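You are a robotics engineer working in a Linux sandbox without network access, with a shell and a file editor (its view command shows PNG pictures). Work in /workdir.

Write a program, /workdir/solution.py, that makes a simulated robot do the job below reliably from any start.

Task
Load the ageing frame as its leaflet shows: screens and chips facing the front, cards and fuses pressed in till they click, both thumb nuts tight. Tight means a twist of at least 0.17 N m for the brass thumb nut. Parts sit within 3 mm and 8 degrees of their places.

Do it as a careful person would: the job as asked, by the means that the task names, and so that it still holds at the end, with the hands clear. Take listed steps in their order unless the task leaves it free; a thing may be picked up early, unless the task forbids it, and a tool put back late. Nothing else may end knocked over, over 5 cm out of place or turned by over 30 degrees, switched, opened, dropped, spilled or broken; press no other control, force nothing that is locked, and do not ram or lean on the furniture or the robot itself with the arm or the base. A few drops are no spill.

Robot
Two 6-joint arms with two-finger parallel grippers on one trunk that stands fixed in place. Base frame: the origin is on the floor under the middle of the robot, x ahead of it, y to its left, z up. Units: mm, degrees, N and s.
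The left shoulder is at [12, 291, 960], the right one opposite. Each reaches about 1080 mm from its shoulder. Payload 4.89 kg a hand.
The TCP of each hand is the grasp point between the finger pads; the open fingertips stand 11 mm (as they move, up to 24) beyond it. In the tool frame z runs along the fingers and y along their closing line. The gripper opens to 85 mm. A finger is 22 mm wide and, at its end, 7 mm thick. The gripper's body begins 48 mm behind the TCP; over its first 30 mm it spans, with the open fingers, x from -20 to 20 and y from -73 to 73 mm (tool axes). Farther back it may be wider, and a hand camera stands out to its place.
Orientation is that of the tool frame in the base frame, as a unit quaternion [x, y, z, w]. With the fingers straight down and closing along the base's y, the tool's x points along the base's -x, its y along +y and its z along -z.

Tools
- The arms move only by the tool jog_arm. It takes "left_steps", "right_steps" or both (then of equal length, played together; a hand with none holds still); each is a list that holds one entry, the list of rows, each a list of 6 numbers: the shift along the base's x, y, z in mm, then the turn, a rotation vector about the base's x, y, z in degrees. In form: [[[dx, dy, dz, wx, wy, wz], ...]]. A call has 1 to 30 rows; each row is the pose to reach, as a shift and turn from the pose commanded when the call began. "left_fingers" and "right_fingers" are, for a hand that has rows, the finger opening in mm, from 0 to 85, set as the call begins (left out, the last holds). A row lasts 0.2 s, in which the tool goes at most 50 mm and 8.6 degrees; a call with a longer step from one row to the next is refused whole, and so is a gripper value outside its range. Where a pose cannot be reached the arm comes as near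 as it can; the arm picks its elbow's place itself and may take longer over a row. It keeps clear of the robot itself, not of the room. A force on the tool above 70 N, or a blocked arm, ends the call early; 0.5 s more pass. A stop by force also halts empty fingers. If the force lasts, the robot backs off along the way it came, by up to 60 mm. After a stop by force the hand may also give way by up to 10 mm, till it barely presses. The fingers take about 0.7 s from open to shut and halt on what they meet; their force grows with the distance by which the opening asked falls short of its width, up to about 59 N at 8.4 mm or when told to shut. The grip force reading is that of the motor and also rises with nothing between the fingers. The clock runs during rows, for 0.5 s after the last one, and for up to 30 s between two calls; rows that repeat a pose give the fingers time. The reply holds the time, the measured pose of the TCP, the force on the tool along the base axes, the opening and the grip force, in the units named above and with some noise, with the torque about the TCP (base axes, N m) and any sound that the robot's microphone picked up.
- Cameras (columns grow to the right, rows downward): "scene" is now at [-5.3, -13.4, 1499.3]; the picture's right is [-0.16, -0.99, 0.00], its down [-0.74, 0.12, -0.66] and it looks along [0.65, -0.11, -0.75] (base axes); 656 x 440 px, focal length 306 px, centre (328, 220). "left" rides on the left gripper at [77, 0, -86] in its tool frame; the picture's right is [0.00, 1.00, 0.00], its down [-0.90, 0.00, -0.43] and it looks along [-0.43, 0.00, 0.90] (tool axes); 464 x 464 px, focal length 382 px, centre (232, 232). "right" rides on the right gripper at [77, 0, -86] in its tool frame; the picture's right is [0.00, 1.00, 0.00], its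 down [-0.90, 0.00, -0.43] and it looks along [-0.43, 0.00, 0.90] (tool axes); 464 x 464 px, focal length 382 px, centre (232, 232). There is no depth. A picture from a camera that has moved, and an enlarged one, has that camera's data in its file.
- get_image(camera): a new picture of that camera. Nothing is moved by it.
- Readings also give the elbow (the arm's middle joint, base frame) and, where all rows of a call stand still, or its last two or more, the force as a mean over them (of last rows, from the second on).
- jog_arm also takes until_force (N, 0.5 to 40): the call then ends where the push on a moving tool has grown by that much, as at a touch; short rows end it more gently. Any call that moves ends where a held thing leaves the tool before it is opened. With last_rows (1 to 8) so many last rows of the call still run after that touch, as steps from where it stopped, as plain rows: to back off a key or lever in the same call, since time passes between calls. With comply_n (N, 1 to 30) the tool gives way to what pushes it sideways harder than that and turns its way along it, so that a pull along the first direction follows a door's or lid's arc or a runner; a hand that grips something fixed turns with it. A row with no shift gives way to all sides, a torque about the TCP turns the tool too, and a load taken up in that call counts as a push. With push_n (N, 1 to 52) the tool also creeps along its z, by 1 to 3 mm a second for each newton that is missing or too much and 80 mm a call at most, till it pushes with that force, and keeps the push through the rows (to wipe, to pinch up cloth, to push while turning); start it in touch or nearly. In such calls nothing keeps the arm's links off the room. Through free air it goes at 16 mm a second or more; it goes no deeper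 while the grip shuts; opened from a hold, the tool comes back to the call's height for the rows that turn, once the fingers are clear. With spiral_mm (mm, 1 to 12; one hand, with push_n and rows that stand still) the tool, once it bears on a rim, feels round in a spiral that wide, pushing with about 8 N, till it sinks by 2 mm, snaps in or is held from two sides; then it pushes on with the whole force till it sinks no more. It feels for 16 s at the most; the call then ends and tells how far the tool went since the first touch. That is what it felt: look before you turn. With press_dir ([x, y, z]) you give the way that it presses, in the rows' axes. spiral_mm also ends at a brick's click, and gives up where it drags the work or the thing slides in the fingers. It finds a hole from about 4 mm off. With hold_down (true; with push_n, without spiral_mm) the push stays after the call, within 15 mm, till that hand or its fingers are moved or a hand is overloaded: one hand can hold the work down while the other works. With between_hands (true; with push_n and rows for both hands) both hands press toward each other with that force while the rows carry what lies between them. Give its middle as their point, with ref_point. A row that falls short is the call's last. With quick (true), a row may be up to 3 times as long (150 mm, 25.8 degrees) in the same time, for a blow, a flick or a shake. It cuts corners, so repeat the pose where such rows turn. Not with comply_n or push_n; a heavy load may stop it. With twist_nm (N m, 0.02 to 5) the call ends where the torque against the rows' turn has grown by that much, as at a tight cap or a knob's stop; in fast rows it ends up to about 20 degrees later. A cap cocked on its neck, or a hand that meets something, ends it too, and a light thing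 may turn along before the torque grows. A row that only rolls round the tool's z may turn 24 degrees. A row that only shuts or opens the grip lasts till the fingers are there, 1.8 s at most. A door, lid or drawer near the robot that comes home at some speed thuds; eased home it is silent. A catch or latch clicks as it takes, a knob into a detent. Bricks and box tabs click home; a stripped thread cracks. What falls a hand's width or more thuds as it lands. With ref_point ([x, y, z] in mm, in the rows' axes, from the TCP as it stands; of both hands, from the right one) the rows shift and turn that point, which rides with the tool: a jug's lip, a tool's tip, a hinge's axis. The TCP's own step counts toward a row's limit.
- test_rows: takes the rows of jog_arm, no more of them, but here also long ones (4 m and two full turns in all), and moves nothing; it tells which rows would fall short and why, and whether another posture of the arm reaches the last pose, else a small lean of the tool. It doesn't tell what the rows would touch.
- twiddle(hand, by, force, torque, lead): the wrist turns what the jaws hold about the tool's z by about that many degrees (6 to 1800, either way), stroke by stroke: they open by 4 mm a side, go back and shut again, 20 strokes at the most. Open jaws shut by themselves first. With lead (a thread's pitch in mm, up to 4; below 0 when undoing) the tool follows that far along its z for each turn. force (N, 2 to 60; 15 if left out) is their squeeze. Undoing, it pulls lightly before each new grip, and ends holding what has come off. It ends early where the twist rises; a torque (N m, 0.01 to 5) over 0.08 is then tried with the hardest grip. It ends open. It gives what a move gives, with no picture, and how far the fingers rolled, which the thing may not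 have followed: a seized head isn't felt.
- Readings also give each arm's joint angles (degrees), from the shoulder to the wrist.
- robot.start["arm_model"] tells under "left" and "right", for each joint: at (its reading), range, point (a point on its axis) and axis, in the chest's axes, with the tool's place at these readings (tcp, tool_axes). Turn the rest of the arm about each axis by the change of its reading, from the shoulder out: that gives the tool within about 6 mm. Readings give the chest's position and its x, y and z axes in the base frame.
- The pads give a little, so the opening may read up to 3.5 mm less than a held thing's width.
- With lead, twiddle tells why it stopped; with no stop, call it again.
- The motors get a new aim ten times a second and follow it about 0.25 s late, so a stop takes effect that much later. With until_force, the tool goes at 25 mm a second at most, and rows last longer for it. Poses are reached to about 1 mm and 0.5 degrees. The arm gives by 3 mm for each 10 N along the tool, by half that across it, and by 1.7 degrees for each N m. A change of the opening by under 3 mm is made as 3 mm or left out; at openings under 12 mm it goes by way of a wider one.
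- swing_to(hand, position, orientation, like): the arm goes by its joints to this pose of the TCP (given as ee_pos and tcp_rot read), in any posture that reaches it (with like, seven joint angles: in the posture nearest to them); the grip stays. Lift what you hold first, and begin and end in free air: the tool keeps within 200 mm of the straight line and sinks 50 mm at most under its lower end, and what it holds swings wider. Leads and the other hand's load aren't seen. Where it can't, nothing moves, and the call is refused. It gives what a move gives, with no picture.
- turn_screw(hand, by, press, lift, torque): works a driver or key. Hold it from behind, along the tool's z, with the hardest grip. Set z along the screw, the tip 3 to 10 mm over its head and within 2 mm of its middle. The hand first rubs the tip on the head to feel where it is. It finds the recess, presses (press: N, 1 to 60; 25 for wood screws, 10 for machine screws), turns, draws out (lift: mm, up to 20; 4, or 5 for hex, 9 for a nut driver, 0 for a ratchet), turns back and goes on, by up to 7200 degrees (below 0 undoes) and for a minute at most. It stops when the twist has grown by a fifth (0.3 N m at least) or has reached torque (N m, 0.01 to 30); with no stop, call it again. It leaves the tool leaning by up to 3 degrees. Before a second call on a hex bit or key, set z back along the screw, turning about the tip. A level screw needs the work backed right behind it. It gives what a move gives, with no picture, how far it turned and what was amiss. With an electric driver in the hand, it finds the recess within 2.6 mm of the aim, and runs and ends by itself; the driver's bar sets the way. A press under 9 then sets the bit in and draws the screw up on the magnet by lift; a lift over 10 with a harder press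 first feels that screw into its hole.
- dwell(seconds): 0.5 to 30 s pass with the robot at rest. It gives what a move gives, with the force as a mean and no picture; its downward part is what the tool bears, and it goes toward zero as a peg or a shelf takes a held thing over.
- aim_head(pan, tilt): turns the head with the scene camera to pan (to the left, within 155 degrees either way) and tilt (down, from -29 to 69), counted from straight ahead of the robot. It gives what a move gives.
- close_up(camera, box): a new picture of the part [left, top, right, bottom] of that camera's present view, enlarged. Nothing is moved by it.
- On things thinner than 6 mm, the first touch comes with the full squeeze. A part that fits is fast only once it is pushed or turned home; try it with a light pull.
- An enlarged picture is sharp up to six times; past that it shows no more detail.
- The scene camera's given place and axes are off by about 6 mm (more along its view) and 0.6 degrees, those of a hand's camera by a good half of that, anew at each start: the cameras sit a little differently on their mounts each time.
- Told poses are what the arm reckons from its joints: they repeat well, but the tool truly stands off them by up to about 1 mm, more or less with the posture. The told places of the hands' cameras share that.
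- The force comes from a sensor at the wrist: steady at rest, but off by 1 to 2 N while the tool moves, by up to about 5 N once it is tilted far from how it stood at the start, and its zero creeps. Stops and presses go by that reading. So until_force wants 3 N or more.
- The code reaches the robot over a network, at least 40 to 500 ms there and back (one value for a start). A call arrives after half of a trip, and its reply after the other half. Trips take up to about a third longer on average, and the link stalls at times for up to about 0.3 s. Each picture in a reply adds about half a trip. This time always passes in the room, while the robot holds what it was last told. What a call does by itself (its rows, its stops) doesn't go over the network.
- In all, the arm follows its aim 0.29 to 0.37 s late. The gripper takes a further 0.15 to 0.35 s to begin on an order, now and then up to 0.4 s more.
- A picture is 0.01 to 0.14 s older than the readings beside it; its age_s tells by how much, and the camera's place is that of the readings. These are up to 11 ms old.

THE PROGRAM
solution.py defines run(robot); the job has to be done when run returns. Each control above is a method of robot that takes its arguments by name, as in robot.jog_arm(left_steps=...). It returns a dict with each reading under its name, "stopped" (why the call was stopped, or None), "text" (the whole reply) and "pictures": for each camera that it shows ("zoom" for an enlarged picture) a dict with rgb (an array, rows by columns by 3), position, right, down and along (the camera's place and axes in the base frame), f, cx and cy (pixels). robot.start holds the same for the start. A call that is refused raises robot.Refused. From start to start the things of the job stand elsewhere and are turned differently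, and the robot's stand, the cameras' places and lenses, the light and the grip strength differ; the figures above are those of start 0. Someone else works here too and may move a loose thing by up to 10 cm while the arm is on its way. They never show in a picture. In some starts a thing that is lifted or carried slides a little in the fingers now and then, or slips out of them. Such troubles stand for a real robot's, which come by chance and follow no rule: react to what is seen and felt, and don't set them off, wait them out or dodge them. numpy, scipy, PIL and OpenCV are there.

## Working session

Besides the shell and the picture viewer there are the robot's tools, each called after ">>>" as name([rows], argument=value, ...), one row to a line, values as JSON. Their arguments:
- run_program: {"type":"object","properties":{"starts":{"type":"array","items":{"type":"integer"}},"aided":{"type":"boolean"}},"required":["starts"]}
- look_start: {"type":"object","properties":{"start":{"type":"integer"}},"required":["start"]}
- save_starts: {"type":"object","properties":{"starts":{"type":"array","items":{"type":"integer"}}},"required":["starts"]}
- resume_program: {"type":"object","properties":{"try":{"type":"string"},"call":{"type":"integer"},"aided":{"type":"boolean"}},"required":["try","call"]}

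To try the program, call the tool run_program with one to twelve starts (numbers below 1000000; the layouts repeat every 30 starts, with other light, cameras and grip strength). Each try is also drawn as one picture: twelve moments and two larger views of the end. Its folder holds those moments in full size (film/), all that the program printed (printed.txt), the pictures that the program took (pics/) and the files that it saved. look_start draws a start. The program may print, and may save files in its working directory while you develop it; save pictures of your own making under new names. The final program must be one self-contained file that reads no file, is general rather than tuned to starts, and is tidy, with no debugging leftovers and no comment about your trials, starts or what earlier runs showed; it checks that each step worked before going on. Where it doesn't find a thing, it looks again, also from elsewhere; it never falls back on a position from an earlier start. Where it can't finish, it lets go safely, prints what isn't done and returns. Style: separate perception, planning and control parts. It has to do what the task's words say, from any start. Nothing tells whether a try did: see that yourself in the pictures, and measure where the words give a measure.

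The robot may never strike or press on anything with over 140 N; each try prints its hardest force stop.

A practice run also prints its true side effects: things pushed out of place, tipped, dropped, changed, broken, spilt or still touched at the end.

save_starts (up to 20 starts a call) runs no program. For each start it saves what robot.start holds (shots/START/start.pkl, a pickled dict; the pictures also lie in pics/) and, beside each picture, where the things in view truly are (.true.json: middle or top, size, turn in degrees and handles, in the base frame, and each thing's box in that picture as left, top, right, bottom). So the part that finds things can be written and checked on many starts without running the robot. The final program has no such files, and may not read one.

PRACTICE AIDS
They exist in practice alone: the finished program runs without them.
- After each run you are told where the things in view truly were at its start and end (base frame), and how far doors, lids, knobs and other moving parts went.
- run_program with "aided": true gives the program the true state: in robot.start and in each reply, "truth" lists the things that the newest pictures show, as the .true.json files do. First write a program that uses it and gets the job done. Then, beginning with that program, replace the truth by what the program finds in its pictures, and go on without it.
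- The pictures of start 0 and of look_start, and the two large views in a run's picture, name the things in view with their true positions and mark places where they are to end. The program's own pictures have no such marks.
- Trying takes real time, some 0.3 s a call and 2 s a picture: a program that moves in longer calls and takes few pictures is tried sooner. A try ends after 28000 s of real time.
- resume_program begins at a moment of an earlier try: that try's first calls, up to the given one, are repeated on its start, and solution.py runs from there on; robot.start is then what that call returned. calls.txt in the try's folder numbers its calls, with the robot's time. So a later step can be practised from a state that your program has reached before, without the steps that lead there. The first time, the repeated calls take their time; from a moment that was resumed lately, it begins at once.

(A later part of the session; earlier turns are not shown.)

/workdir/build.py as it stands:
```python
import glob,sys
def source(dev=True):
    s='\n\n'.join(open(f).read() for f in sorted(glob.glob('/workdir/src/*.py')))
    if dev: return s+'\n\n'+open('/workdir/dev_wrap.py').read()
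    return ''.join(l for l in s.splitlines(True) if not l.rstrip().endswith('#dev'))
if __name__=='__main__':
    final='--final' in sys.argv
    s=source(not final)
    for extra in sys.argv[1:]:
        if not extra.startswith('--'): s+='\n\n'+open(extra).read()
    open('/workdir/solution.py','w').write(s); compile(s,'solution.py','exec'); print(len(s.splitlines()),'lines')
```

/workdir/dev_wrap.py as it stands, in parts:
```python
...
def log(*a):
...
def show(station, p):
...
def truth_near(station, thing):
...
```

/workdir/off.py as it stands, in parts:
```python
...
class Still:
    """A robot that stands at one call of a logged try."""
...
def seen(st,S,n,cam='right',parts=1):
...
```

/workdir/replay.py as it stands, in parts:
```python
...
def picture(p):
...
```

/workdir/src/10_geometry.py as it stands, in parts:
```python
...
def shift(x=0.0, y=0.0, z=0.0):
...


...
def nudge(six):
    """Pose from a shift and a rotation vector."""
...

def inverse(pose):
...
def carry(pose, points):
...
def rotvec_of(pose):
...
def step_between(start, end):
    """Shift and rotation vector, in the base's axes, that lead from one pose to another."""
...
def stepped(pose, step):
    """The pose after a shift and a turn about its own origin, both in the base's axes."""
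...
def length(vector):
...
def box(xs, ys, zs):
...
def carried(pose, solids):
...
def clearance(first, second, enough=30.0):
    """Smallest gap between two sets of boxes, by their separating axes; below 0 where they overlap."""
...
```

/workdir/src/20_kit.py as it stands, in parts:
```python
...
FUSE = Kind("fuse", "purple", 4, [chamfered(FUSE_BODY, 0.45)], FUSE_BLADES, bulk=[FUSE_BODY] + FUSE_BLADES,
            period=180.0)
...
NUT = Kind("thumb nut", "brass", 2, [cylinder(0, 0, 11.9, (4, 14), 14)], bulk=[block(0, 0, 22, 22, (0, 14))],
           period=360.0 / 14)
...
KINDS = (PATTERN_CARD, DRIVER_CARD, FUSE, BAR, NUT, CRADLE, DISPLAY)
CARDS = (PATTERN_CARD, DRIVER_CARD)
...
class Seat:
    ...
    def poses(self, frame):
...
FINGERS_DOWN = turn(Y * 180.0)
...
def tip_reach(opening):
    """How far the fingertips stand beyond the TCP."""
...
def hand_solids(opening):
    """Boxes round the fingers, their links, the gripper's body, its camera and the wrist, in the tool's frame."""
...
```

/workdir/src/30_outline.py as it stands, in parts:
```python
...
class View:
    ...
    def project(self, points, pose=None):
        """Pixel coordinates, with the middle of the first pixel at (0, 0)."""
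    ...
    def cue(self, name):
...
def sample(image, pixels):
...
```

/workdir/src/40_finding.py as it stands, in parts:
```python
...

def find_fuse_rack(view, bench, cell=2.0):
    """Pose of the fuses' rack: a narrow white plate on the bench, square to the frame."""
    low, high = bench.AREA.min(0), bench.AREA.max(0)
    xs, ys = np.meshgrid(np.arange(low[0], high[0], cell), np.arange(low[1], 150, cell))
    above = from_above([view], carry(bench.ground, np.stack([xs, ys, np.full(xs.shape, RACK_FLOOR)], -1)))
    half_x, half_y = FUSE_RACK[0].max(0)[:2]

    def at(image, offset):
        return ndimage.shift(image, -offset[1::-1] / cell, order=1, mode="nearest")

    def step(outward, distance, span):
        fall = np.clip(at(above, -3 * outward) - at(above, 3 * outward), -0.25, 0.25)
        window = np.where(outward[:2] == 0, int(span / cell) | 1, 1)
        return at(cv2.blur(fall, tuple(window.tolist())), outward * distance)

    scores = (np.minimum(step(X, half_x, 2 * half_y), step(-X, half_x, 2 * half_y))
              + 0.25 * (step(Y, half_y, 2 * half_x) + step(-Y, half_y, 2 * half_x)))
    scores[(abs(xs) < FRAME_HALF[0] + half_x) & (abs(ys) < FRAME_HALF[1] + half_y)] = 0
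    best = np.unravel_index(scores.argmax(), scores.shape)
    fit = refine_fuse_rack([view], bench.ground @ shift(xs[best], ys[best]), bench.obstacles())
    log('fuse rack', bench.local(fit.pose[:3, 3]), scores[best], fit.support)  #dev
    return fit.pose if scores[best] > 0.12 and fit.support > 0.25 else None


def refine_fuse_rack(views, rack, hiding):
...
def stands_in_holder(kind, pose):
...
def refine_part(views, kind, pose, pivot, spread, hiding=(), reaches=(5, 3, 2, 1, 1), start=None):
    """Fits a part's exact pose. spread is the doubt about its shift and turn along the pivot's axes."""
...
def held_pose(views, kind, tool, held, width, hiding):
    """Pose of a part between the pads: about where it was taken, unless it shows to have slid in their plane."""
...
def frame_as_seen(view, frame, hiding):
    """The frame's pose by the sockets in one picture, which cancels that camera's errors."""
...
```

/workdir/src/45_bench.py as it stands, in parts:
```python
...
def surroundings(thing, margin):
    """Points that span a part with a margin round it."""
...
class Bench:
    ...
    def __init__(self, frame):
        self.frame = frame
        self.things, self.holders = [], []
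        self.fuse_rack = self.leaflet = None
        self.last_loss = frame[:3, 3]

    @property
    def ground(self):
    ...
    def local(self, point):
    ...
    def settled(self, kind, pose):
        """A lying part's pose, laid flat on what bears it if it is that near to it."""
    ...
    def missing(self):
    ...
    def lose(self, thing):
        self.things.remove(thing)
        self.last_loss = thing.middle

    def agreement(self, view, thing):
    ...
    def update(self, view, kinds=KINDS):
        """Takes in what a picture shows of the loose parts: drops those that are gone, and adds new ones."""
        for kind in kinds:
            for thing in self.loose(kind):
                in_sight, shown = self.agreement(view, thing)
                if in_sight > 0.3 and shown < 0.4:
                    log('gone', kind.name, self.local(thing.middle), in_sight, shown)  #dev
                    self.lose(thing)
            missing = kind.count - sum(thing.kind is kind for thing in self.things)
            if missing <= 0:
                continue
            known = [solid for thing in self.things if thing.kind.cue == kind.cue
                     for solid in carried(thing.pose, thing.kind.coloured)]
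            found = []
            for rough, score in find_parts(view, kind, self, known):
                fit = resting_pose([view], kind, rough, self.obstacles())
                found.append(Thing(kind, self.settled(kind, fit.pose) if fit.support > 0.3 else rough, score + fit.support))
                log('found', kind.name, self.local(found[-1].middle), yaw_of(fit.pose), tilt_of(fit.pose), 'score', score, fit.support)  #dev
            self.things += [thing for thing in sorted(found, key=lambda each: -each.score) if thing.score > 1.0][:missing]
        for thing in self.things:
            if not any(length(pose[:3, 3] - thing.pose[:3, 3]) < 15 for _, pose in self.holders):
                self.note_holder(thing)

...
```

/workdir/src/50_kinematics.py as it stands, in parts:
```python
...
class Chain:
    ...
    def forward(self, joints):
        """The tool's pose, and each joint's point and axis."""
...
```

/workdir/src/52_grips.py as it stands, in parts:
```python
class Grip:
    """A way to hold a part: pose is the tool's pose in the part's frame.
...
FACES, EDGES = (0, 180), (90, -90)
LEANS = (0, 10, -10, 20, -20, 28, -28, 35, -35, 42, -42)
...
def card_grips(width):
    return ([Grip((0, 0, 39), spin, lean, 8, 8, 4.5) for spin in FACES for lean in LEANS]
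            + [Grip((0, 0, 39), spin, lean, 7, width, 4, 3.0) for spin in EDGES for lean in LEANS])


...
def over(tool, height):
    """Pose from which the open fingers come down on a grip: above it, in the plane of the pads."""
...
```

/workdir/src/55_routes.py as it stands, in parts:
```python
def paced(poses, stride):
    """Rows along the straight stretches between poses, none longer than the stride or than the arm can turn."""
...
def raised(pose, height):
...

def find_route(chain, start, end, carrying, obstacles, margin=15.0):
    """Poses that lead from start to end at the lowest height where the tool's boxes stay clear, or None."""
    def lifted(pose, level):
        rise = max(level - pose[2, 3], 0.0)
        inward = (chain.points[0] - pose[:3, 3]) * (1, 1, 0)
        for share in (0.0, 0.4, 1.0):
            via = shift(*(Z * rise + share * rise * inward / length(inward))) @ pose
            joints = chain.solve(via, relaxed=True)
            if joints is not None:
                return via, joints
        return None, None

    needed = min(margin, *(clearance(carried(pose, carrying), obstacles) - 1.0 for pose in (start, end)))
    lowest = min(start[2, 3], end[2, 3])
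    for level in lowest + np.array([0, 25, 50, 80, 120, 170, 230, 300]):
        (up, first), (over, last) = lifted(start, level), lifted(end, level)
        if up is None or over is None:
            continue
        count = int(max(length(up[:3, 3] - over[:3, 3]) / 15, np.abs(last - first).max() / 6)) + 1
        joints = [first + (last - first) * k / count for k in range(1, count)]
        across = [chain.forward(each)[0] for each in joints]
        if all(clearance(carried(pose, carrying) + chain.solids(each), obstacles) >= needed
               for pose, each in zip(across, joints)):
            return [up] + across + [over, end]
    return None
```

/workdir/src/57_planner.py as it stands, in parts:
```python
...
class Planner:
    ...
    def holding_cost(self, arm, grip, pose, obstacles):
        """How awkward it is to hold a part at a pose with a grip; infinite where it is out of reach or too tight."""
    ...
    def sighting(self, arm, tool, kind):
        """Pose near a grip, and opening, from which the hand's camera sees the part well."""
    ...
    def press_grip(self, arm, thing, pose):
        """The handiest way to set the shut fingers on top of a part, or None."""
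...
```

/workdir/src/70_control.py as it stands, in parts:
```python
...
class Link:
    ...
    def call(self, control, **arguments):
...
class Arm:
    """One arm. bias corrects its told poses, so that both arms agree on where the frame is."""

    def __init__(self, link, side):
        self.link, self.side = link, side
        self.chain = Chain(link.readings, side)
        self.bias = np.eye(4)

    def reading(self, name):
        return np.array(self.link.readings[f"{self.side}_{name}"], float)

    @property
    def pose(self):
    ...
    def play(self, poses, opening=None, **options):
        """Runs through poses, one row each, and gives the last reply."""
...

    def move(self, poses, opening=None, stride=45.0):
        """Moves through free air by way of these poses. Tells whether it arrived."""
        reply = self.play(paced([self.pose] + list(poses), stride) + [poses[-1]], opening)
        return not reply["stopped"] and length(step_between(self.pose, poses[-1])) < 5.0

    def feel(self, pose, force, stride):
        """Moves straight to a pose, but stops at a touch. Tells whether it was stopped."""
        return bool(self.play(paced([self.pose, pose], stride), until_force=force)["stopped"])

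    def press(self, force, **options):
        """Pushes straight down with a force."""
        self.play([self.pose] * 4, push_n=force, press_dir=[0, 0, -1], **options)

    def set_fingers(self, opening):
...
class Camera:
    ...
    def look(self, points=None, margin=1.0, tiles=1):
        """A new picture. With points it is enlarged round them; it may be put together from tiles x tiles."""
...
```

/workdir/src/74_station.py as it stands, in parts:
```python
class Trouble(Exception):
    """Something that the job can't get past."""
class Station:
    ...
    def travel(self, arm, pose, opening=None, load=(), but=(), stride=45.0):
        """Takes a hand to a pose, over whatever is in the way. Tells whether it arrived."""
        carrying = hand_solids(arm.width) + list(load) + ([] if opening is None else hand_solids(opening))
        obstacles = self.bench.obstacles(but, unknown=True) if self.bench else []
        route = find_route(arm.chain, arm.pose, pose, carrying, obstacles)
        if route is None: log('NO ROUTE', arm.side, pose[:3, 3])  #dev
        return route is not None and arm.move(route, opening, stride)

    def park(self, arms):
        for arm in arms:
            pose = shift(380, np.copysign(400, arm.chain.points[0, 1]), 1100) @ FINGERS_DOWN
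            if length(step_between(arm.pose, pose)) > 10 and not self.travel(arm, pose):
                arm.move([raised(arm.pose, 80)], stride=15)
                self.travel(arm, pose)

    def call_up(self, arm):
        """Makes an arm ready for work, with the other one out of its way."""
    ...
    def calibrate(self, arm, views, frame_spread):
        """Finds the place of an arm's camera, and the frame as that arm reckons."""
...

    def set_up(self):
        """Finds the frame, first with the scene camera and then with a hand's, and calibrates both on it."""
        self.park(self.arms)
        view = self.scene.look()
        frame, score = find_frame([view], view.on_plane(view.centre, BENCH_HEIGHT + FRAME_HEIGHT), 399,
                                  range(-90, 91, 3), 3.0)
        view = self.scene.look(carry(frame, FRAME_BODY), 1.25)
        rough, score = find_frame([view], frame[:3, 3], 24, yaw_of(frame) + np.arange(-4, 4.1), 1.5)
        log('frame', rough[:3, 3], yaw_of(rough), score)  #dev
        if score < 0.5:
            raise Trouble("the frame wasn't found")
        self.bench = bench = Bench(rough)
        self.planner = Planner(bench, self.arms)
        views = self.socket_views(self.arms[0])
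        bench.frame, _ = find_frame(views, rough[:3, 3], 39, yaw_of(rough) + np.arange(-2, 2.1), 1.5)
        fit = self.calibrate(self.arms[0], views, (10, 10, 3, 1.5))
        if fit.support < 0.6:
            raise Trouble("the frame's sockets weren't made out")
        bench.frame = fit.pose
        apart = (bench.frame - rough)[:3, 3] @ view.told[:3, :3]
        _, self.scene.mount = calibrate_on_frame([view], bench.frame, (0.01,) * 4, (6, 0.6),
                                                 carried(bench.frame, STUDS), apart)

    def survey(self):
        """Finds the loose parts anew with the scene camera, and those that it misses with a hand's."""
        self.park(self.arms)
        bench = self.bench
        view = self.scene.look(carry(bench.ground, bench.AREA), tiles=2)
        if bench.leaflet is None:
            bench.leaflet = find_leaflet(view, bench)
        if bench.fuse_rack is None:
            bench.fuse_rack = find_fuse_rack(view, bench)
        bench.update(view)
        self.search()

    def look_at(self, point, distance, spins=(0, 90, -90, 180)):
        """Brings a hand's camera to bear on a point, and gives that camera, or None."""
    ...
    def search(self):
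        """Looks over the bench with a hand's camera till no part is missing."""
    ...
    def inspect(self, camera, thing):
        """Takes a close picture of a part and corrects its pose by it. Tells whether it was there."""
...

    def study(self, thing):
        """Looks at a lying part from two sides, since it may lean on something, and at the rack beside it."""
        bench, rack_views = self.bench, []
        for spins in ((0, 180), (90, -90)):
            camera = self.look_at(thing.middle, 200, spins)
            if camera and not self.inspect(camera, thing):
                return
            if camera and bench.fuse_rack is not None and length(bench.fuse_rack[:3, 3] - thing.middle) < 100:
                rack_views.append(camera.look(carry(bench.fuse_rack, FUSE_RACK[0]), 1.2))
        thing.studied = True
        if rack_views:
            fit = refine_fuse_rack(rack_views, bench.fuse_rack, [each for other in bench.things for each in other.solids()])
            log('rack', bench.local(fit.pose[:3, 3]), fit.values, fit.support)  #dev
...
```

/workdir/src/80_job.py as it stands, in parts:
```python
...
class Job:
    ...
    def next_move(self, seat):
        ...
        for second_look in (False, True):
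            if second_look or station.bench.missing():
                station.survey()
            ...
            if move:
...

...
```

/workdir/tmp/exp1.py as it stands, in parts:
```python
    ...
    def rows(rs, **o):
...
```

```bash
cd /workdir
python3 - <<'EOF'
import re
def sub(path, old, new, count=1):
    s=open(path).read()
    assert old in s, (path, old)
    open(path,'w').write(s.replace(old,new,count))

# ---- routes
sub('src/55_routes.py', '''def find_route(chain, start, end, carrying, obstacles, margin=15.0):
    """Poses that lead from start to end at the lowest height where the tool's boxes stay clear, or None."""''',
'''def find_route(chain, start, end, carrying, obstacles, margin=15.0):
    """The way up, across and down from start to end, as low as the tool's boxes stay clear, or None."""''')
sub('src/55_routes.py', '''    needed = min(margin, *(clearance(carried(pose, carrying), obstacles) - 1.0 for pose in (start, end)))
    lowest = min(start[2, 3], end[2, 3])
    for level in lowest + np.array([0, 25, 50, 80, 120, 170, 230, 300]):
''','''    tightest = min(margin / 2, *(clearance(carried(pose, carrying), obstacles) - 1.0 for pose in (start, end)))
    levels = min(start[2, 3], end[2, 3]) + np.array([0, 12, 25, 38, 55, 80, 120, 170, 230, 300])
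    for needed, level in itertools.product((margin, tightest), levels):
''')
sub('src/55_routes.py', '''        joints = [first + (last - first) * k / count for k in range(1, count)]
        across = [chain.forward(each)[0] for each in joints]
        if all(clearance(carried(pose, carrying) + chain.solids(each), obstacles) >= needed
               for pose, each in zip(across, joints)):
            return [up] + across + [over, end]
''','''        joints = np.linspace(first, last, count + 1)
        across = [up] + [chain.forward(each)[0] for each in joints[1:-1]] + [over]
        if all(clearance(carried(pose, carrying) + chain.solids(each), obstacles) >= needed
               for pose, each in zip(across, joints)):
            return [start, up], across, [over, end]
''')

# ---- control
sub('src/70_control.py', '''    def move(self, poses, opening=None, stride=45.0):
        """Moves through free air by way of these poses. Tells whether it arrived."""
        reply = self.play(paced([self.pose] + list(poses), stride) + [poses[-1]], opening)
        return not reply["stopped"] and length(step_between(self.pose, poses[-1])) < 5.0

    def feel(self, pose, force, stride):
        """Moves straight to a pose, but stops at a touch. Tells whether it was stopped."""
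        return bool(self.play(paced([self.pose, pose], stride), until_force=force)["stopped"])

    def press(self, force, **options):
        """Pushes straight down with a force."""
        self.play([self.pose] * 4, push_n=force, press_dir=[0, 0, -1], **options)
''','''    def follow(self, poses, opening=None):
        """Runs through poses in free air. Tells whether it arrived."""
        reply = self.play(poses + poses[-1:], opening)
        return not reply["stopped"] and length(step_between(self.pose, poses[-1])) < 5.0

    def move(self, pose, stride, opening=None):
        return self.follow(paced([self.pose, pose], stride), opening)

    def settle(self, pose):
        """Comes to a pose as exactly as it can. The arm skips or rounds very short steps, so it takes a run-up."""
        for _ in range(3):
            self.follow(paced([self.pose, stepped(pose, self.RUN_UP)], 8.0) + [pose])
            miss = step_between(self.pose, pose)
            log('settle', miss)  #dev
            if length(miss[:2]) < 0.3 and length(miss[3:]) < 0.4:
                break

    def feel(self, pose, force, stride):
        """Moves straight to a pose, but stops at a touch. Tells whether it was stopped."""
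        return bool(self.play(paced([self.pose, pose], stride), until_force=force)["stopped"])

    def press(self, force, **options):
        """Pushes straight down with a force. The push stays till ease is called."""
        self.play([self.pose] * 4, push_n=force, press_dir=[0, 0, -1], **options)

    def ease(self):
        """Takes a push back."""
        for _ in range(3):
            if self.reading("ft_force")[2] > 5.0:
                self.press(2)
''')
sub('src/70_control.py', '''    """One arm. bias corrects its told poses, so that both arms agree on where the frame is."""
''','''    """One arm. bias corrects its told poses, so that both arms agree on where the frame is."""

    RUN_UP = np.array([3.0, 3.0, 3.0, 1.2, 1.2, 1.2])
''')

# ---- station
sub('src/74_station.py', '''        if route is None: log('NO ROUTE', arm.side, pose[:3, 3])  #dev
        return route is not None and arm.move(route, opening, stride)
''','''        if route is None:
            log('NO ROUTE', arm.side, pose[:3, 3])  #dev
            return False
        up, across, down = paced(route[0], 20.0), paced(route[1], stride), paced(route[2], 20.0)
        if opening and clearance(carried(arm.pose, hand_solids(opening)), obstacles) < 10 and opening > arm.width + 3:
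            return arm.follow(up) and arm.follow(across + across[-1:] + down, opening)
        return arm.follow(up + up[-1:] + across + across[-1:] + down, opening)
''')
sub('src/74_station.py', "arm.move([raised(arm.pose, 80)], stride=15)", "arm.move(raised(arm.pose, 80), 15)")
sub('src/74_station.py', '''        bench.frame = fit.pose
        apart =''','''        bench.frame = fit.pose
        top = self.feel_top(self.arms[0], bench.frame @ shift(0, -45))
        if top is not None:
            bench.frame = raised(bench.frame, top - bench.frame[2, 3])
            bench.frame = self.calibrate(self.arms[0], views, (3, 3, 0.05, 1.0)).pose
        apart =''')
sub('src/74_station.py', '''    def set_up(self):''','''    def feel_top(self, arm, spot):
        """Height of a surface, by a light touch with the shut fingers; None if it isn't near where it was seen."""
        tool = spot @ FINGERS_DOWN @ shift(z=-tip_reach(0))
        if not self.travel(arm, raised(tool, 40), 0):
            return None
        arm.set_fingers(0)
        touched = arm.feel(raised(tool, 6), 4, 4.0) or arm.feel(raised(tool, -4), 4, 1.0)
        if touched:
            arm.press(6)
        off = arm.pose[2, 3] - tool[2, 3]
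        log('feel top', touched, off)  #dev
        arm.move(raised(arm.pose, 30), 8)
        return spot[2, 3] + off if touched and abs(off) < 2.5 else None

    def set_up(self):''')
sub('src/74_station.py', '''        if bench.fuse_rack is None:
            bench.fuse_rack = find_fuse_rack(view, bench)
        bench.update(view)
        self.search()
''','''        bench.update(view, [kind for kind in KINDS if kind is not FUSE])
        if bench.fuse_rack is None:
            self.locate_fuse_rack(view)
        bench.update(view, [FUSE])
        self.search()
        bench.surveyed = True

    def locate_fuse_rack(self, view):
        """Looks closely at the places where the scene camera shows something like the fuses' rack."""
        bench = self.bench
        for rough in fuse_rack_candidates(view, bench):
            views = []
            for spins in ((0, 180), (90, -90)):
                camera = self.look_at(rough[:3, 3], 230, spins)
                if camera:
                    views.append(camera.look())
            fit = refine_fuse_rack(views, rough, bench.obstacles())
            log('rack', bench.local(fit.pose[:3, 3]), fit.values, fit.support)  #dev
            if fit.support > 0.45:
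                bench.fuse_rack = fit.pose
                return
''')
s=open('src/74_station.py').read()
i=s.index('    def study(self, thing):')
s=s[:i]+'''    def study(self, thing):
        """Looks at a lying part from two sides, since it may lean on something."""
        for spins in ((0, 180), (90, -90)):
            camera = self.look_at(thing.middle, 200, spins)
            if camera and not self.inspect(camera, thing):
                return
        thing.studied = True
'''
open('src/74_station.py','w').write(s)

# ---- finding
sub('src/40_finding.py', '''def find_fuse_rack(view, bench, cell=2.0):
    """Pose of the fuses' rack: a narrow white plate on the bench, square to the frame."""''',
'''def fuse_rack_candidates(view, bench, cell=2.0):
    """Rough poses of what looks like the fuses' rack, a narrow white plate square to the frame; the likeliest first."""''')
sub('src/40_finding.py', '''    best = np.unravel_index(scores.argmax(), scores.shape)
    fit = refine_fuse_rack([view], bench.ground @ shift(xs[best], ys[best]), bench.obstacles())
    log('fuse rack', bench.local(fit.pose[:3, 3]), scores[best], fit.support)  #dev
    return fit.pose if scores[best] > 0.12 and fit.support > 0.25 else None
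''','''    peaks = np.argwhere((scores == ndimage.maximum_filter(scores, int(50 / cell))) & (scores > 0.08))
    found = []
    for peak in map(tuple, peaks):
        fit = refine_fuse_rack([view], bench.ground @ shift(xs[peak], ys[peak]), bench.obstacles())
        purple = sample(view.cue("purple"), view.project(carry(fit.pose, box(range(-40, 41, 2), range(-90, 91, 2), [8]))))
        found.append((scores[peak] + 0.3 * fit.support + min(5 * purple.mean(), 0.1), fit.pose))
        log('rack candidate', bench.local(fit.pose[:3, 3]), scores[peak], fit.support, purple.mean())  #dev
    return [pose for _, pose in sorted(found, key=lambda each: -each[0])[:4]]
''')

# ---- bench
sub('src/45_bench.py', '''        self.last_loss = frame[:3, 3]
''','''        self.last_loss = frame[:3, 3]
        self.surveyed = False
''')
sub('src/45_bench.py', '''        self.last_loss = thing.middle
''','''        self.last_loss, self.surveyed = thing.middle, False
''')
sub('src/45_bench.py', "if thing.score > 1.0][:missing]", "if thing.score > 1.1][:missing]")

# ---- grips
sub('src/52_grips.py', "[Grip((0, 0, 39), spin, lean, 7, width, 4, 3.0) for spin in EDGES for lean in LEANS]", "[Grip((0, 0, 28), spin, lean, 9, width, 4, 3.0) for spin in EDGES for lean in LEANS]")

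# ---- job
sub('src/80_job.py', "if second_look or station.bench.missing():", "if second_look or (station.bench.missing() and not station.bench.surveyed):")
EOF
cat > src/76_trip.py <<'EOF'
class Mishap(Exception):
    """A move went wrong, or doesn't suit any more; the job looks again and plans anew."""


class Trip:
    """Carries out one move: takes the part, brings it to its target and leaves it there."""

    TIGHT = 0.25
    RETRY_SHIFTS = ((0, 0), (0, 0), (0.9, 0), (-0.9, 0), (0, 0.9), (0, -0.9))

    def __init__(self, station, move):
        self.station, self.bench, self.planner = station, station.bench, station.planner
        self.thing, self.kind, self.arm, self.grip = move.thing, move.thing.kind, move.arm, move.grip
        self.target, self.seat = move.target, move.seat
        self.camera = station.cameras[self.arm]
        self.held = None
        self.first_click = None

    def run(self):
        self.station.call_up(self.arm)
        self.sight()
        origin = self.thing.pose
        self.take()
        if self.seat and self.set_in():
            self.let_go()
            self.confirm()
        elif self.seat or not self.put_down(self.target):
            if not self.put_down(origin):
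                raise Trouble(f"a {self.kind.name} couldn't be put back")
            self.fail("it didn't go in")

    def fail(self, reason):
        self.thing.failed.append(self.grip)
        raise Mishap(reason)

    def go_to_sighting(self, pose):
        place, opening = self.planner.sighting(self.arm, pose @ self.grip.pose, self.kind)
        return self.station.travel(self.arm, place, opening or self.grip.opening)

    def sight(self):
        """Looks at the part from near its grip, and makes sure that the grip still suits."""
        if not self.go_to_sighting(self.thing.pose):
            self.fail("there is no way to it")
        if not self.station.inspect(self.camera, self.thing):
            raise Mishap("it isn't there any more")
        obstacles = self.bench.obstacles([self.thing], unknown=True)
        if self.planner.holding_cost(self.arm, self.grip, self.thing.pose, obstacles) == np.inf:
            raise Mishap("the grip doesn't suit")

    def take(self):
        arm, grip, thing = self.arm, self.grip, self.thing
        tool = thing.pose @ grip.pose
        if not self.station.travel(arm, over(tool, 30), grip.opening):
            self.fail("there is no way to it")
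        arm.settle(over(tool, 30))
        thing.views = []
        for height, stride in ((6, 4.0), (-2.5 * grip.by_touch, 1.0)):
            if arm.feel(over(arm.pose, over(tool, height)[2, 3] - arm.pose[2, 3]), 4, stride):
                break
        short = arm.pose[2, 3] - tool[2, 3]
        gripped = short < 1.5 and abs(arm.set_fingers(0) - grip.width) < 2.0
        slack = inverse(arm.pose) @ tool
        log('take', short, arm.width, slack[:3, 3], rotvec_of(slack))  #dev
        if not gripped:
            self.let_go()
            thing.studied = False
            self.fail("the fingers didn't get hold of it")
        self.held = nudge(np.r_[slack[:3, 3], rotvec_of(slack)] * (1, 0, 1, 0, 1, 0)) @ inverse(grip.pose)
        self.lift(14)

    @property
    def part(self):
        """The held part's pose."""
        return self.arm.pose @ self.held

    def height_over(self, pose):
        return self.part[2, 3] - pose[2, 3]

    def lift(self, height):
        self.arm.ease()
        self.arm.move(raised(self.arm.pose, height), 4)
        self.check_hold()

    def check_hold(self):
        if self.arm.width < 0.5 * self.grip.width or self.arm.width < self.grip.width - 3:
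            self.thing.pose = self.part
            self.bench.lose(self.thing)
            self.held = None
            self.arm.ease()
            self.arm.move(raised(self.arm.pose, 40), 10, self.grip.opening)
            raise Mishap("it slipped out of the fingers")

    def hover_height(self, pose, entry):
        """The least height over a pose at which the hand and the part have room to move sideways."""
        solids = hand_solids(self.arm.width) + carried(self.held, self.kind.bulk)
        obstacles = self.bench.obstacles([self.thing])
        for height in entry + np.arange(8, 60, 6):
            if clearance(carried(raised(pose, height) @ inverse(self.held), solids), obstacles) >= 6.0:
                return height
        return entry + 8

    def bring(self, pose, height):
        """Carries the part to a height over a pose. Tells whether it arrived."""
        tool = raised(pose, height) @ inverse(self.held)
        arrived = (length(step_between(self.arm.pose, tool)) < 6
                   or self.station.travel(self.arm, tool, stride=35, load=carried(self.held, self.kind.bulk),
                                          but=[self.thing]))
        self.check_hold()
        return arrived

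    def look_in_hand(self):
        """Measures how the part sits in the fingers. Gives the hand's picture."""
        arm, thing = self.arm, self.thing
        thing.pose = self.part
        points = surroundings(thing, 14)
        views = [self.camera.look(points), self.station.scene.look(points, 1.3)]
        fit = held_pose(views, self.kind, arm.pose, self.held, self.grip.width, self.bench.obstacles([thing]))
        log('in hand', fit.values, fit.support, fit.count)  #dev
        if fit.support > 0.4:
            thing.pose, self.held = fit.pose, inverse(arm.pose) @ fit.pose
        return views[0]

    def approach(self, pose, entry):
        """Lines the part up over a pose and lowers it till it touches. Tells whether it got there."""
        arm, bench = self.arm, self.bench
        hover = self.hover_height(pose, entry)
        if not self.bring(pose, hover):
            return False
        view = self.look_in_hand()
        if self.kind is FUSE or self.kind in CARDS:
            frame = frame_as_seen(view, bench.frame, [each for thing in bench.things for each in thing.solids()])
            log('frame as seen', frame.values, frame.support, frame.count)  #dev
            if frame.support > 0.7 and frame.count > 40:
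                pose = frame.pose @ inverse(bench.frame) @ pose
        arm.settle(raised(pose, hover) @ inverse(self.held))
        log('above', show(self.station, self.part))  #dev
        for height, stride in ((entry + 2.5, 3.0), (-3.0, 1.0)):
            if arm.feel(raised(arm.pose, height - self.height_over(pose)), 4, stride):
                break
        log('contact', show(self.station, self.part))  #dev
        self.check_hold()
        return True

    def back_out(self, pose, entry):
        self.lift(max(self.hover_height(pose, entry) - self.height_over(pose), 3.0))

    def lies_at(self, pose, height):
        """Whether a new look shows the held part in line with a pose, and no higher over it than this."""
        self.look_in_hand()
        off = step_between(pose, self.part)
        log('lies at', off)  #dev
        return length(off[:2]) < 2.5 and -2.5 < off[2] < height and length(off[3:]) < 6.0

    @property
    def clicked(self):
        return self.station.link.clicks > self.first_click

    def set_in(self):
        """Brings the part home in its seat. Tells whether it went in."""
        drive = self.push_in if self.seat.clicks else self.screw_down if self.kind is NUT else self.slip_in
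        self.first_click = self.station.link.clicks
        for aside in self.RETRY_SHIFTS:
            if self.approach(shift(*self.bench.frame[:3, :2] @ aside) @ self.target, self.seat.entry):
                if drive(self.target, self.seat.entry):
                    return True
            self.back_out(self.target, self.seat.entry)
        return False

    def push_in(self, pose, entry):
        """Pushes a card or a fuse into its socket. Tells whether it is in, with or without its click."""
        arm = self.arm
        for force in (12, 25, 50):
            if not self.clicked and (force < 20 or self.height_over(pose) < entry - 0.9):
                arm.press(force)
                log('push', force, show(self.station, self.part))  #dev
        arm.ease()
        log('eased', show(self.station, self.part))  #dev
        self.check_hold()
        return self.clicked or (self.height_over(pose) < entry - 2.5 and self.lies_at(pose, entry - 2.5))

    def find_opening(self, pose, entry):
        """Feels round for the hole or slot if the part bears on its rim."""
        if self.height_over(pose) > entry - 2.0:
            self.arm.press(10, spiral_mm=2.5)
            self.arm.ease()
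            log('spiral', show(self.station, self.part))  #dev
            self.check_hold()

    def slip_in(self, pose, entry):
        """Lets a part down onto its pins or into its slot. Tells whether it is down."""
        self.find_opening(pose, entry)
        if self.height_over(pose) > 1.5:
            self.arm.feel(raised(self.arm.pose, -3 - self.height_over(pose)), 8, 1.0)
            log('deeper', show(self.station, self.part))  #dev
            self.check_hold()
        return self.lies_at(pose, 2.0)

    def screw_down(self, pose, entry):
        """Runs a nut down its stud. Tells whether it is tight."""
        self.find_opening(pose, entry)
        if self.height_over(pose) > entry - 2.0:
            return False
        for _ in range(6):
            reply = self.station.link.call("twiddle", hand=self.arm.side, by=1800, force=20, torque=self.TIGHT, lead=1)
            log('twiddle', reply['stopped'], show(self.station, self.part))  #dev
            if reply["stopped"]:
                break
        return True

    def put_down(self, pose):
        """Leaves the part at a rest, or where it came from. Tells whether it did."""
        entry = 8.0 if stands_in_holder(self.kind, pose) else 0.0
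        for _ in range(3):
            if self.approach(pose, max(entry, 4.0)) and (self.slip_in(pose, entry) if entry else True):
                self.thing.pose = self.bench.settled(self.kind, self.part)
                self.thing.studied = self.height_over(pose) < 1.5 and not self.seat
                self.let_go()
                return True
            self.back_out(pose, entry)
        return False

    def let_go(self):
        self.arm.ease()
        self.arm.set_fingers(self.grip.opening)
        self.held = None
        self.arm.move(over(self.arm.pose, 25), 6)

    def press_home(self):
        """Presses on the part's top with the shut fingers till it clicks. Tells whether it is home."""
        arm, pose = self.arm, self.thing.pose
        grip = self.planner.press_grip(arm, self.thing, pose)
        if grip is None or not self.station.travel(arm, raised(pose, 20) @ grip.pose, 0):
            return False
        arm.settle(raised(pose, 15) @ grip.pose)
        home = (self.target @ grip.pose)[2, 3]
        if arm.feel(raised(arm.pose, home - 2 - arm.pose[2, 3]), 5, 1.5):
            for force in (30, 52):
                if not self.clicked:
                    arm.press(force)
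            arm.ease()
        proud = arm.pose[2, 3] - home
        log('pressed home', self.clicked, proud)  #dev
        arm.move(raised(arm.pose, 25), 6)
        return self.clicked or abs(proud) < 1.0

    def confirm(self):
        """Looks whether the part sits in its seat, and presses it home if it hasn't clicked yet."""
        thing, kind, bench = self.thing, self.kind, self.bench
        thing.pose = self.target
        self.go_to_sighting(self.target)
        view = self.camera.look(surroundings(thing, 16))
        fit = refine_part([view], kind, self.target, self.target @ shift(*kind.middle), (3, 2, 3, 2, 4, 1.5),
                          bench.obstacles([thing]))
        off = step_between(self.target, fit.pose)
        log('seated', show(self.station, fit.pose), fit.support, truth_near(self.station, thing))  #dev
        if fit.support < 0.72:
            bench.lose(thing)
            raise Mishap("it isn't in its seat")
        thing.pose = fit.pose
        in_line = length(off[:2]) < 3.0 and length(off[3:]) < 7.0
        if not (in_line and ((self.clicked or self.press_home()) if self.seat.clicks else off[2] < 3.0)):
            self.fail("it doesn't sit right")
        thing.pose, thing.fitted, self.seat.thing = self.target, True, thing
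EOF
grep -n "\.move(\[" src/*.py; python3 build.py
cat > tmp/t5.py <<'EOF'
exec(open('/workdir/off.py').read())
for run in ('15:0','15:4','15:21','14:9'):
    S=Still(run)
    print(run,[(n,name) for n,name,kw,r in S.R[:22]])
EOF
python3 tmp/t5.py | cut -c1-500
```

```text
1933 lines
15:0 [(0, 'start'), (1, 'jog_arm'), (2, 'jog_arm'), (3, 'get_image'), (4, 'close_up'), (5, 'jog_arm'), (6, 'get_image'), (7, 'jog_arm'), (8, 'get_image'), (9, 'jog_arm'), (10, 'get_image'), (11, 'jog_arm'), (12, 'get_image'), (13, 'jog_arm'), (14, 'close_up'), (15, 'close_up'), (16, 'close_up'), (17, 'close_up'), (18, 'jog_arm'), (19, 'close_up'), (20, 'jog_arm'), (21, 'jog_arm')]
15:4 [(0, 'start'), (1, 'jog_arm'), (2, 'jog_arm'), (3, 'get_image'), (4, 'close_up'), (5, 'jog_arm'), (6, 'get_image'), (7, 'jog_arm'), (8, 'get_image'), (9, 'jog_arm'), (10, 'get_image'), (11, 'jog_arm'), (12, 'get_image'), (13, 'jog_arm'), (14, 'close_up'), (15, 'close_up'), (16, 'close_up'), (17, 'close_up'), (18, 'jog_arm'), (19, 'close_up'), (20, 'close_up'), (21, 'close_up')]
15:21 [(0, 'start'), (1, 'jog_arm'), (2, 'jog_arm'), (3, 'get_image'), (4, 'close_up'), (5, 'jog_arm'), (6, 'get_image'), (7, 'jog_arm'), (8, 'get_image'), (9, 'jog_arm'), (10, 'get_image'), (11, 'jog_arm'), (12, 'get_image'), (13, 'jog_arm'), (14, 'close_up'), (15, 'close_up'), (16, 'close_up'), (17, 'close_up'), (18, 'jog_arm'), (19, 'close_up'), (20, 'jog_arm'), (21, 'jog_arm')]
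14:9 [(0, 'start'), (1, 'jog_arm'), (2, 'jog_arm'), (3, 'get_image'), (4, 'close_up'), (5, 'jog_arm'), (6, 'get_image'), (7, 'jog_arm'), (8, 'get_image'), (9, 'jog_arm'), (10, 'get_image'), (11, 'jog_arm'), (12, 'get_image'), (13, 'jog_arm'), (14, 'close_up'), (15, 'close_up'), (16, 'close_up'), (17, 'close_up'), (18, 'jog_arm'), (19, 'close_up'), (20, 'jog_arm'), (21, 'jog_arm')]
```

>>> run_program(starts=[0,4], aided=true)

```text
start 0: the program ran to its end; ended at 1412 s after 581 calls; force stops 0; side effects: none; picture: runs/018_start0/film.png
truly, at the start (base frame, mm): brown module cradle middle [517.0, -243.0, 766.0], turned 160.0 degrees; burn-in display middle [423.0, -120.0, 774.0], turned -45.0 degrees; brown module cradle middle [563.0, 57.0, 766.0], turned -47.0 degrees; burn-in display middle [447.0, -96.0, 774.0], turned -45.0 degrees; brown module cradle middle [671.0, 185.0, 766.0], turned 90.0 degrees; burn-in display middle [471.0, -72.0, 774.0], turned -45.0 degrees; brown module cradle middle [643.0, 98.0, 766.0], turned -47.0 degrees; burn-in display middle [495.0, -48.0, 774.0], turned -45.0 degrees; red clamp bar middle [767.0, -87.0, 744.0], turned -46.0 degrees; purple blade fuse middle [693.0, -394.0, 743.0], turned 154.0 degrees; green driver card middle [848.0, -323.0, 766.0], turned -45.0 degrees; purple blade fuse middle [779.0, -467.0, 743.0], turned -172.0 degrees; green driver card middle [872.0, -299.0, 766.0], turned -45.0 degrees; purple blade fuse middle [757.0, -383.0, 747.0], turned -42.0 degrees; green driver card middle [920.0, -251.0, 766.0], turned -45.0 degrees; purple blade fuse middle [800.0, -353.0, 755.0], turned -45.0 degrees
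truly, at the end (base frame, mm): brown module cradle middle [588.0, -185.0, 794.0], turned -45.0 degrees; burn-in display middle [717.0, -249.0, 804.0], turned -45.0 degrees; brown module cradle middle [683.0, -282.0, 794.0], turned -45.0 degrees; burn-in display middle [622.0, -151.0, 804.0], turned -45.0 degrees; brown module cradle middle [717.0, -248.0, 794.0], turned -45.0 degrees; burn-in display middle [684.0, -282.0, 804.0], turned -45.0 degrees; brown module cradle middle [621.0, -152.0, 794.0], turned -45.0 degrees; burn-in display middle [589.0, -186.0, 804.0], turned -45.0 degrees; red clamp bar middle [730.0, -140.0, 817.0], turned -45.0 degrees; purple blade fuse middle [709.0, -178.0, 779.0], turned 135.0 degrees; green driver card middle [800.0, -212.0, 790.0], turned -45.0 degrees; green driver card middle [737.0, -149.0, 790.0], turned -45.0 degrees; purple blade fuse middle [772.0, -240.0, 779.0], turned 135.0 degrees; green driver card middle [706.0, -118.0, 790.0], turned -45.0 degrees; green driver card middle [769.0, -180.0, 790.0], turned -45.0 degrees; blue pattern card middle [667.0, -79.0, 790.0], turned -45.0 degrees
The frame is loaded.

start 4: the program ran to its end; ended at 1085 s after 442 calls; force stops 0; side effects: none; picture: runs/018_start4/film.png
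truly, at the start (base frame, mm): brown module cradle middle [370.0, 8.0, 766.0], turned -133.0 degrees; burn-in display middle [352.0, -120.0, 774.0], turned -45.0 degrees; brown module cradle middle [509.0, 42.0, 766.0], turned -29.0 degrees; burn-in display middle [376.0, -96.0, 774.0], turned -45.0 degrees; brown module cradle middle [632.0, -46.0, 766.0], turned -47.0 degrees; burn-in display middle [400.0, -72.0, 774.0], turned -45.0 degrees; brown module cradle middle [562.0, 156.0, 766.0], turned -2.0 degrees; burn-in display middle [424.0, -48.0, 774.0], turned -45.0 degrees; red clamp bar middle [739.0, -75.0, 744.0], turned -45.0 degrees; purple blade fuse middle [634.0, -437.0, 744.0], turned 125.0 degrees; green driver card middle [777.0, -323.0, 766.0], turned -45.0 degrees; purple blade fuse middle [681.0, -401.0, 755.0], turned -45.0 degrees; green driver card middle [801.0, -299.0, 766.0], turned -45.0 degrees; purple blade fuse middle [705.0, -377.0, 755.0], turned -45.0 degrees; green driver card middle [849.0, -251.0, 766.0], turned -45.0 degrees; purple blade fuse middle [729.0, -353.0, 755.0], turned -45.0 degrees
truly, at the end (base frame, mm): brown module cradle middle [613.0, -282.0, 794.0], turned -45.0 degrees; burn-in display middle [352.0, -120.0, 774.0], turned -45.0 degrees; brown module cradle middle [551.0, -152.0, 794.0], turned -45.0 degrees; burn-in display middle [376.0, -96.0, 774.0], turned -45.0 degrees; brown module cradle middle [632.0, -46.0, 766.0], turned -47.0 degrees; burn-in display middle [400.0, -72.0, 774.0], turned -45.0 degrees; brown module cradle middle [647.0, -249.0, 794.0], turned -45.0 degrees; burn-in display middle [424.0, -48.0, 774.0], turned -45.0 degrees; red clamp bar middle [659.0, -141.0, 817.0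], turned -45.0 degrees; purple blade fuse middle [701.0, -240.0, 779.0], turned 135.0 degrees; green driver card middle [636.0, -118.0, 790.0], turned -45.0 degrees; purple blade fuse middle [608.0, -147.0, 779.0], turned -45.0 degrees; green driver card middle [729.0, -211.0, 790.0], turned -45.0 degrees; blue pattern card middle [596.0, -78.0, 790.0], turned -45.0 degrees; brass thumb nut middle [564.0, -47.0, 828.0], turned 14.0 degrees; brass thumb nut middle [752.0, -235.0, 828.0], turned -67.0 degrees
Stopped: no part for cradle 4 was found within reach
Not done: cradle 4, display 1, display 2, display 3, display 4
```

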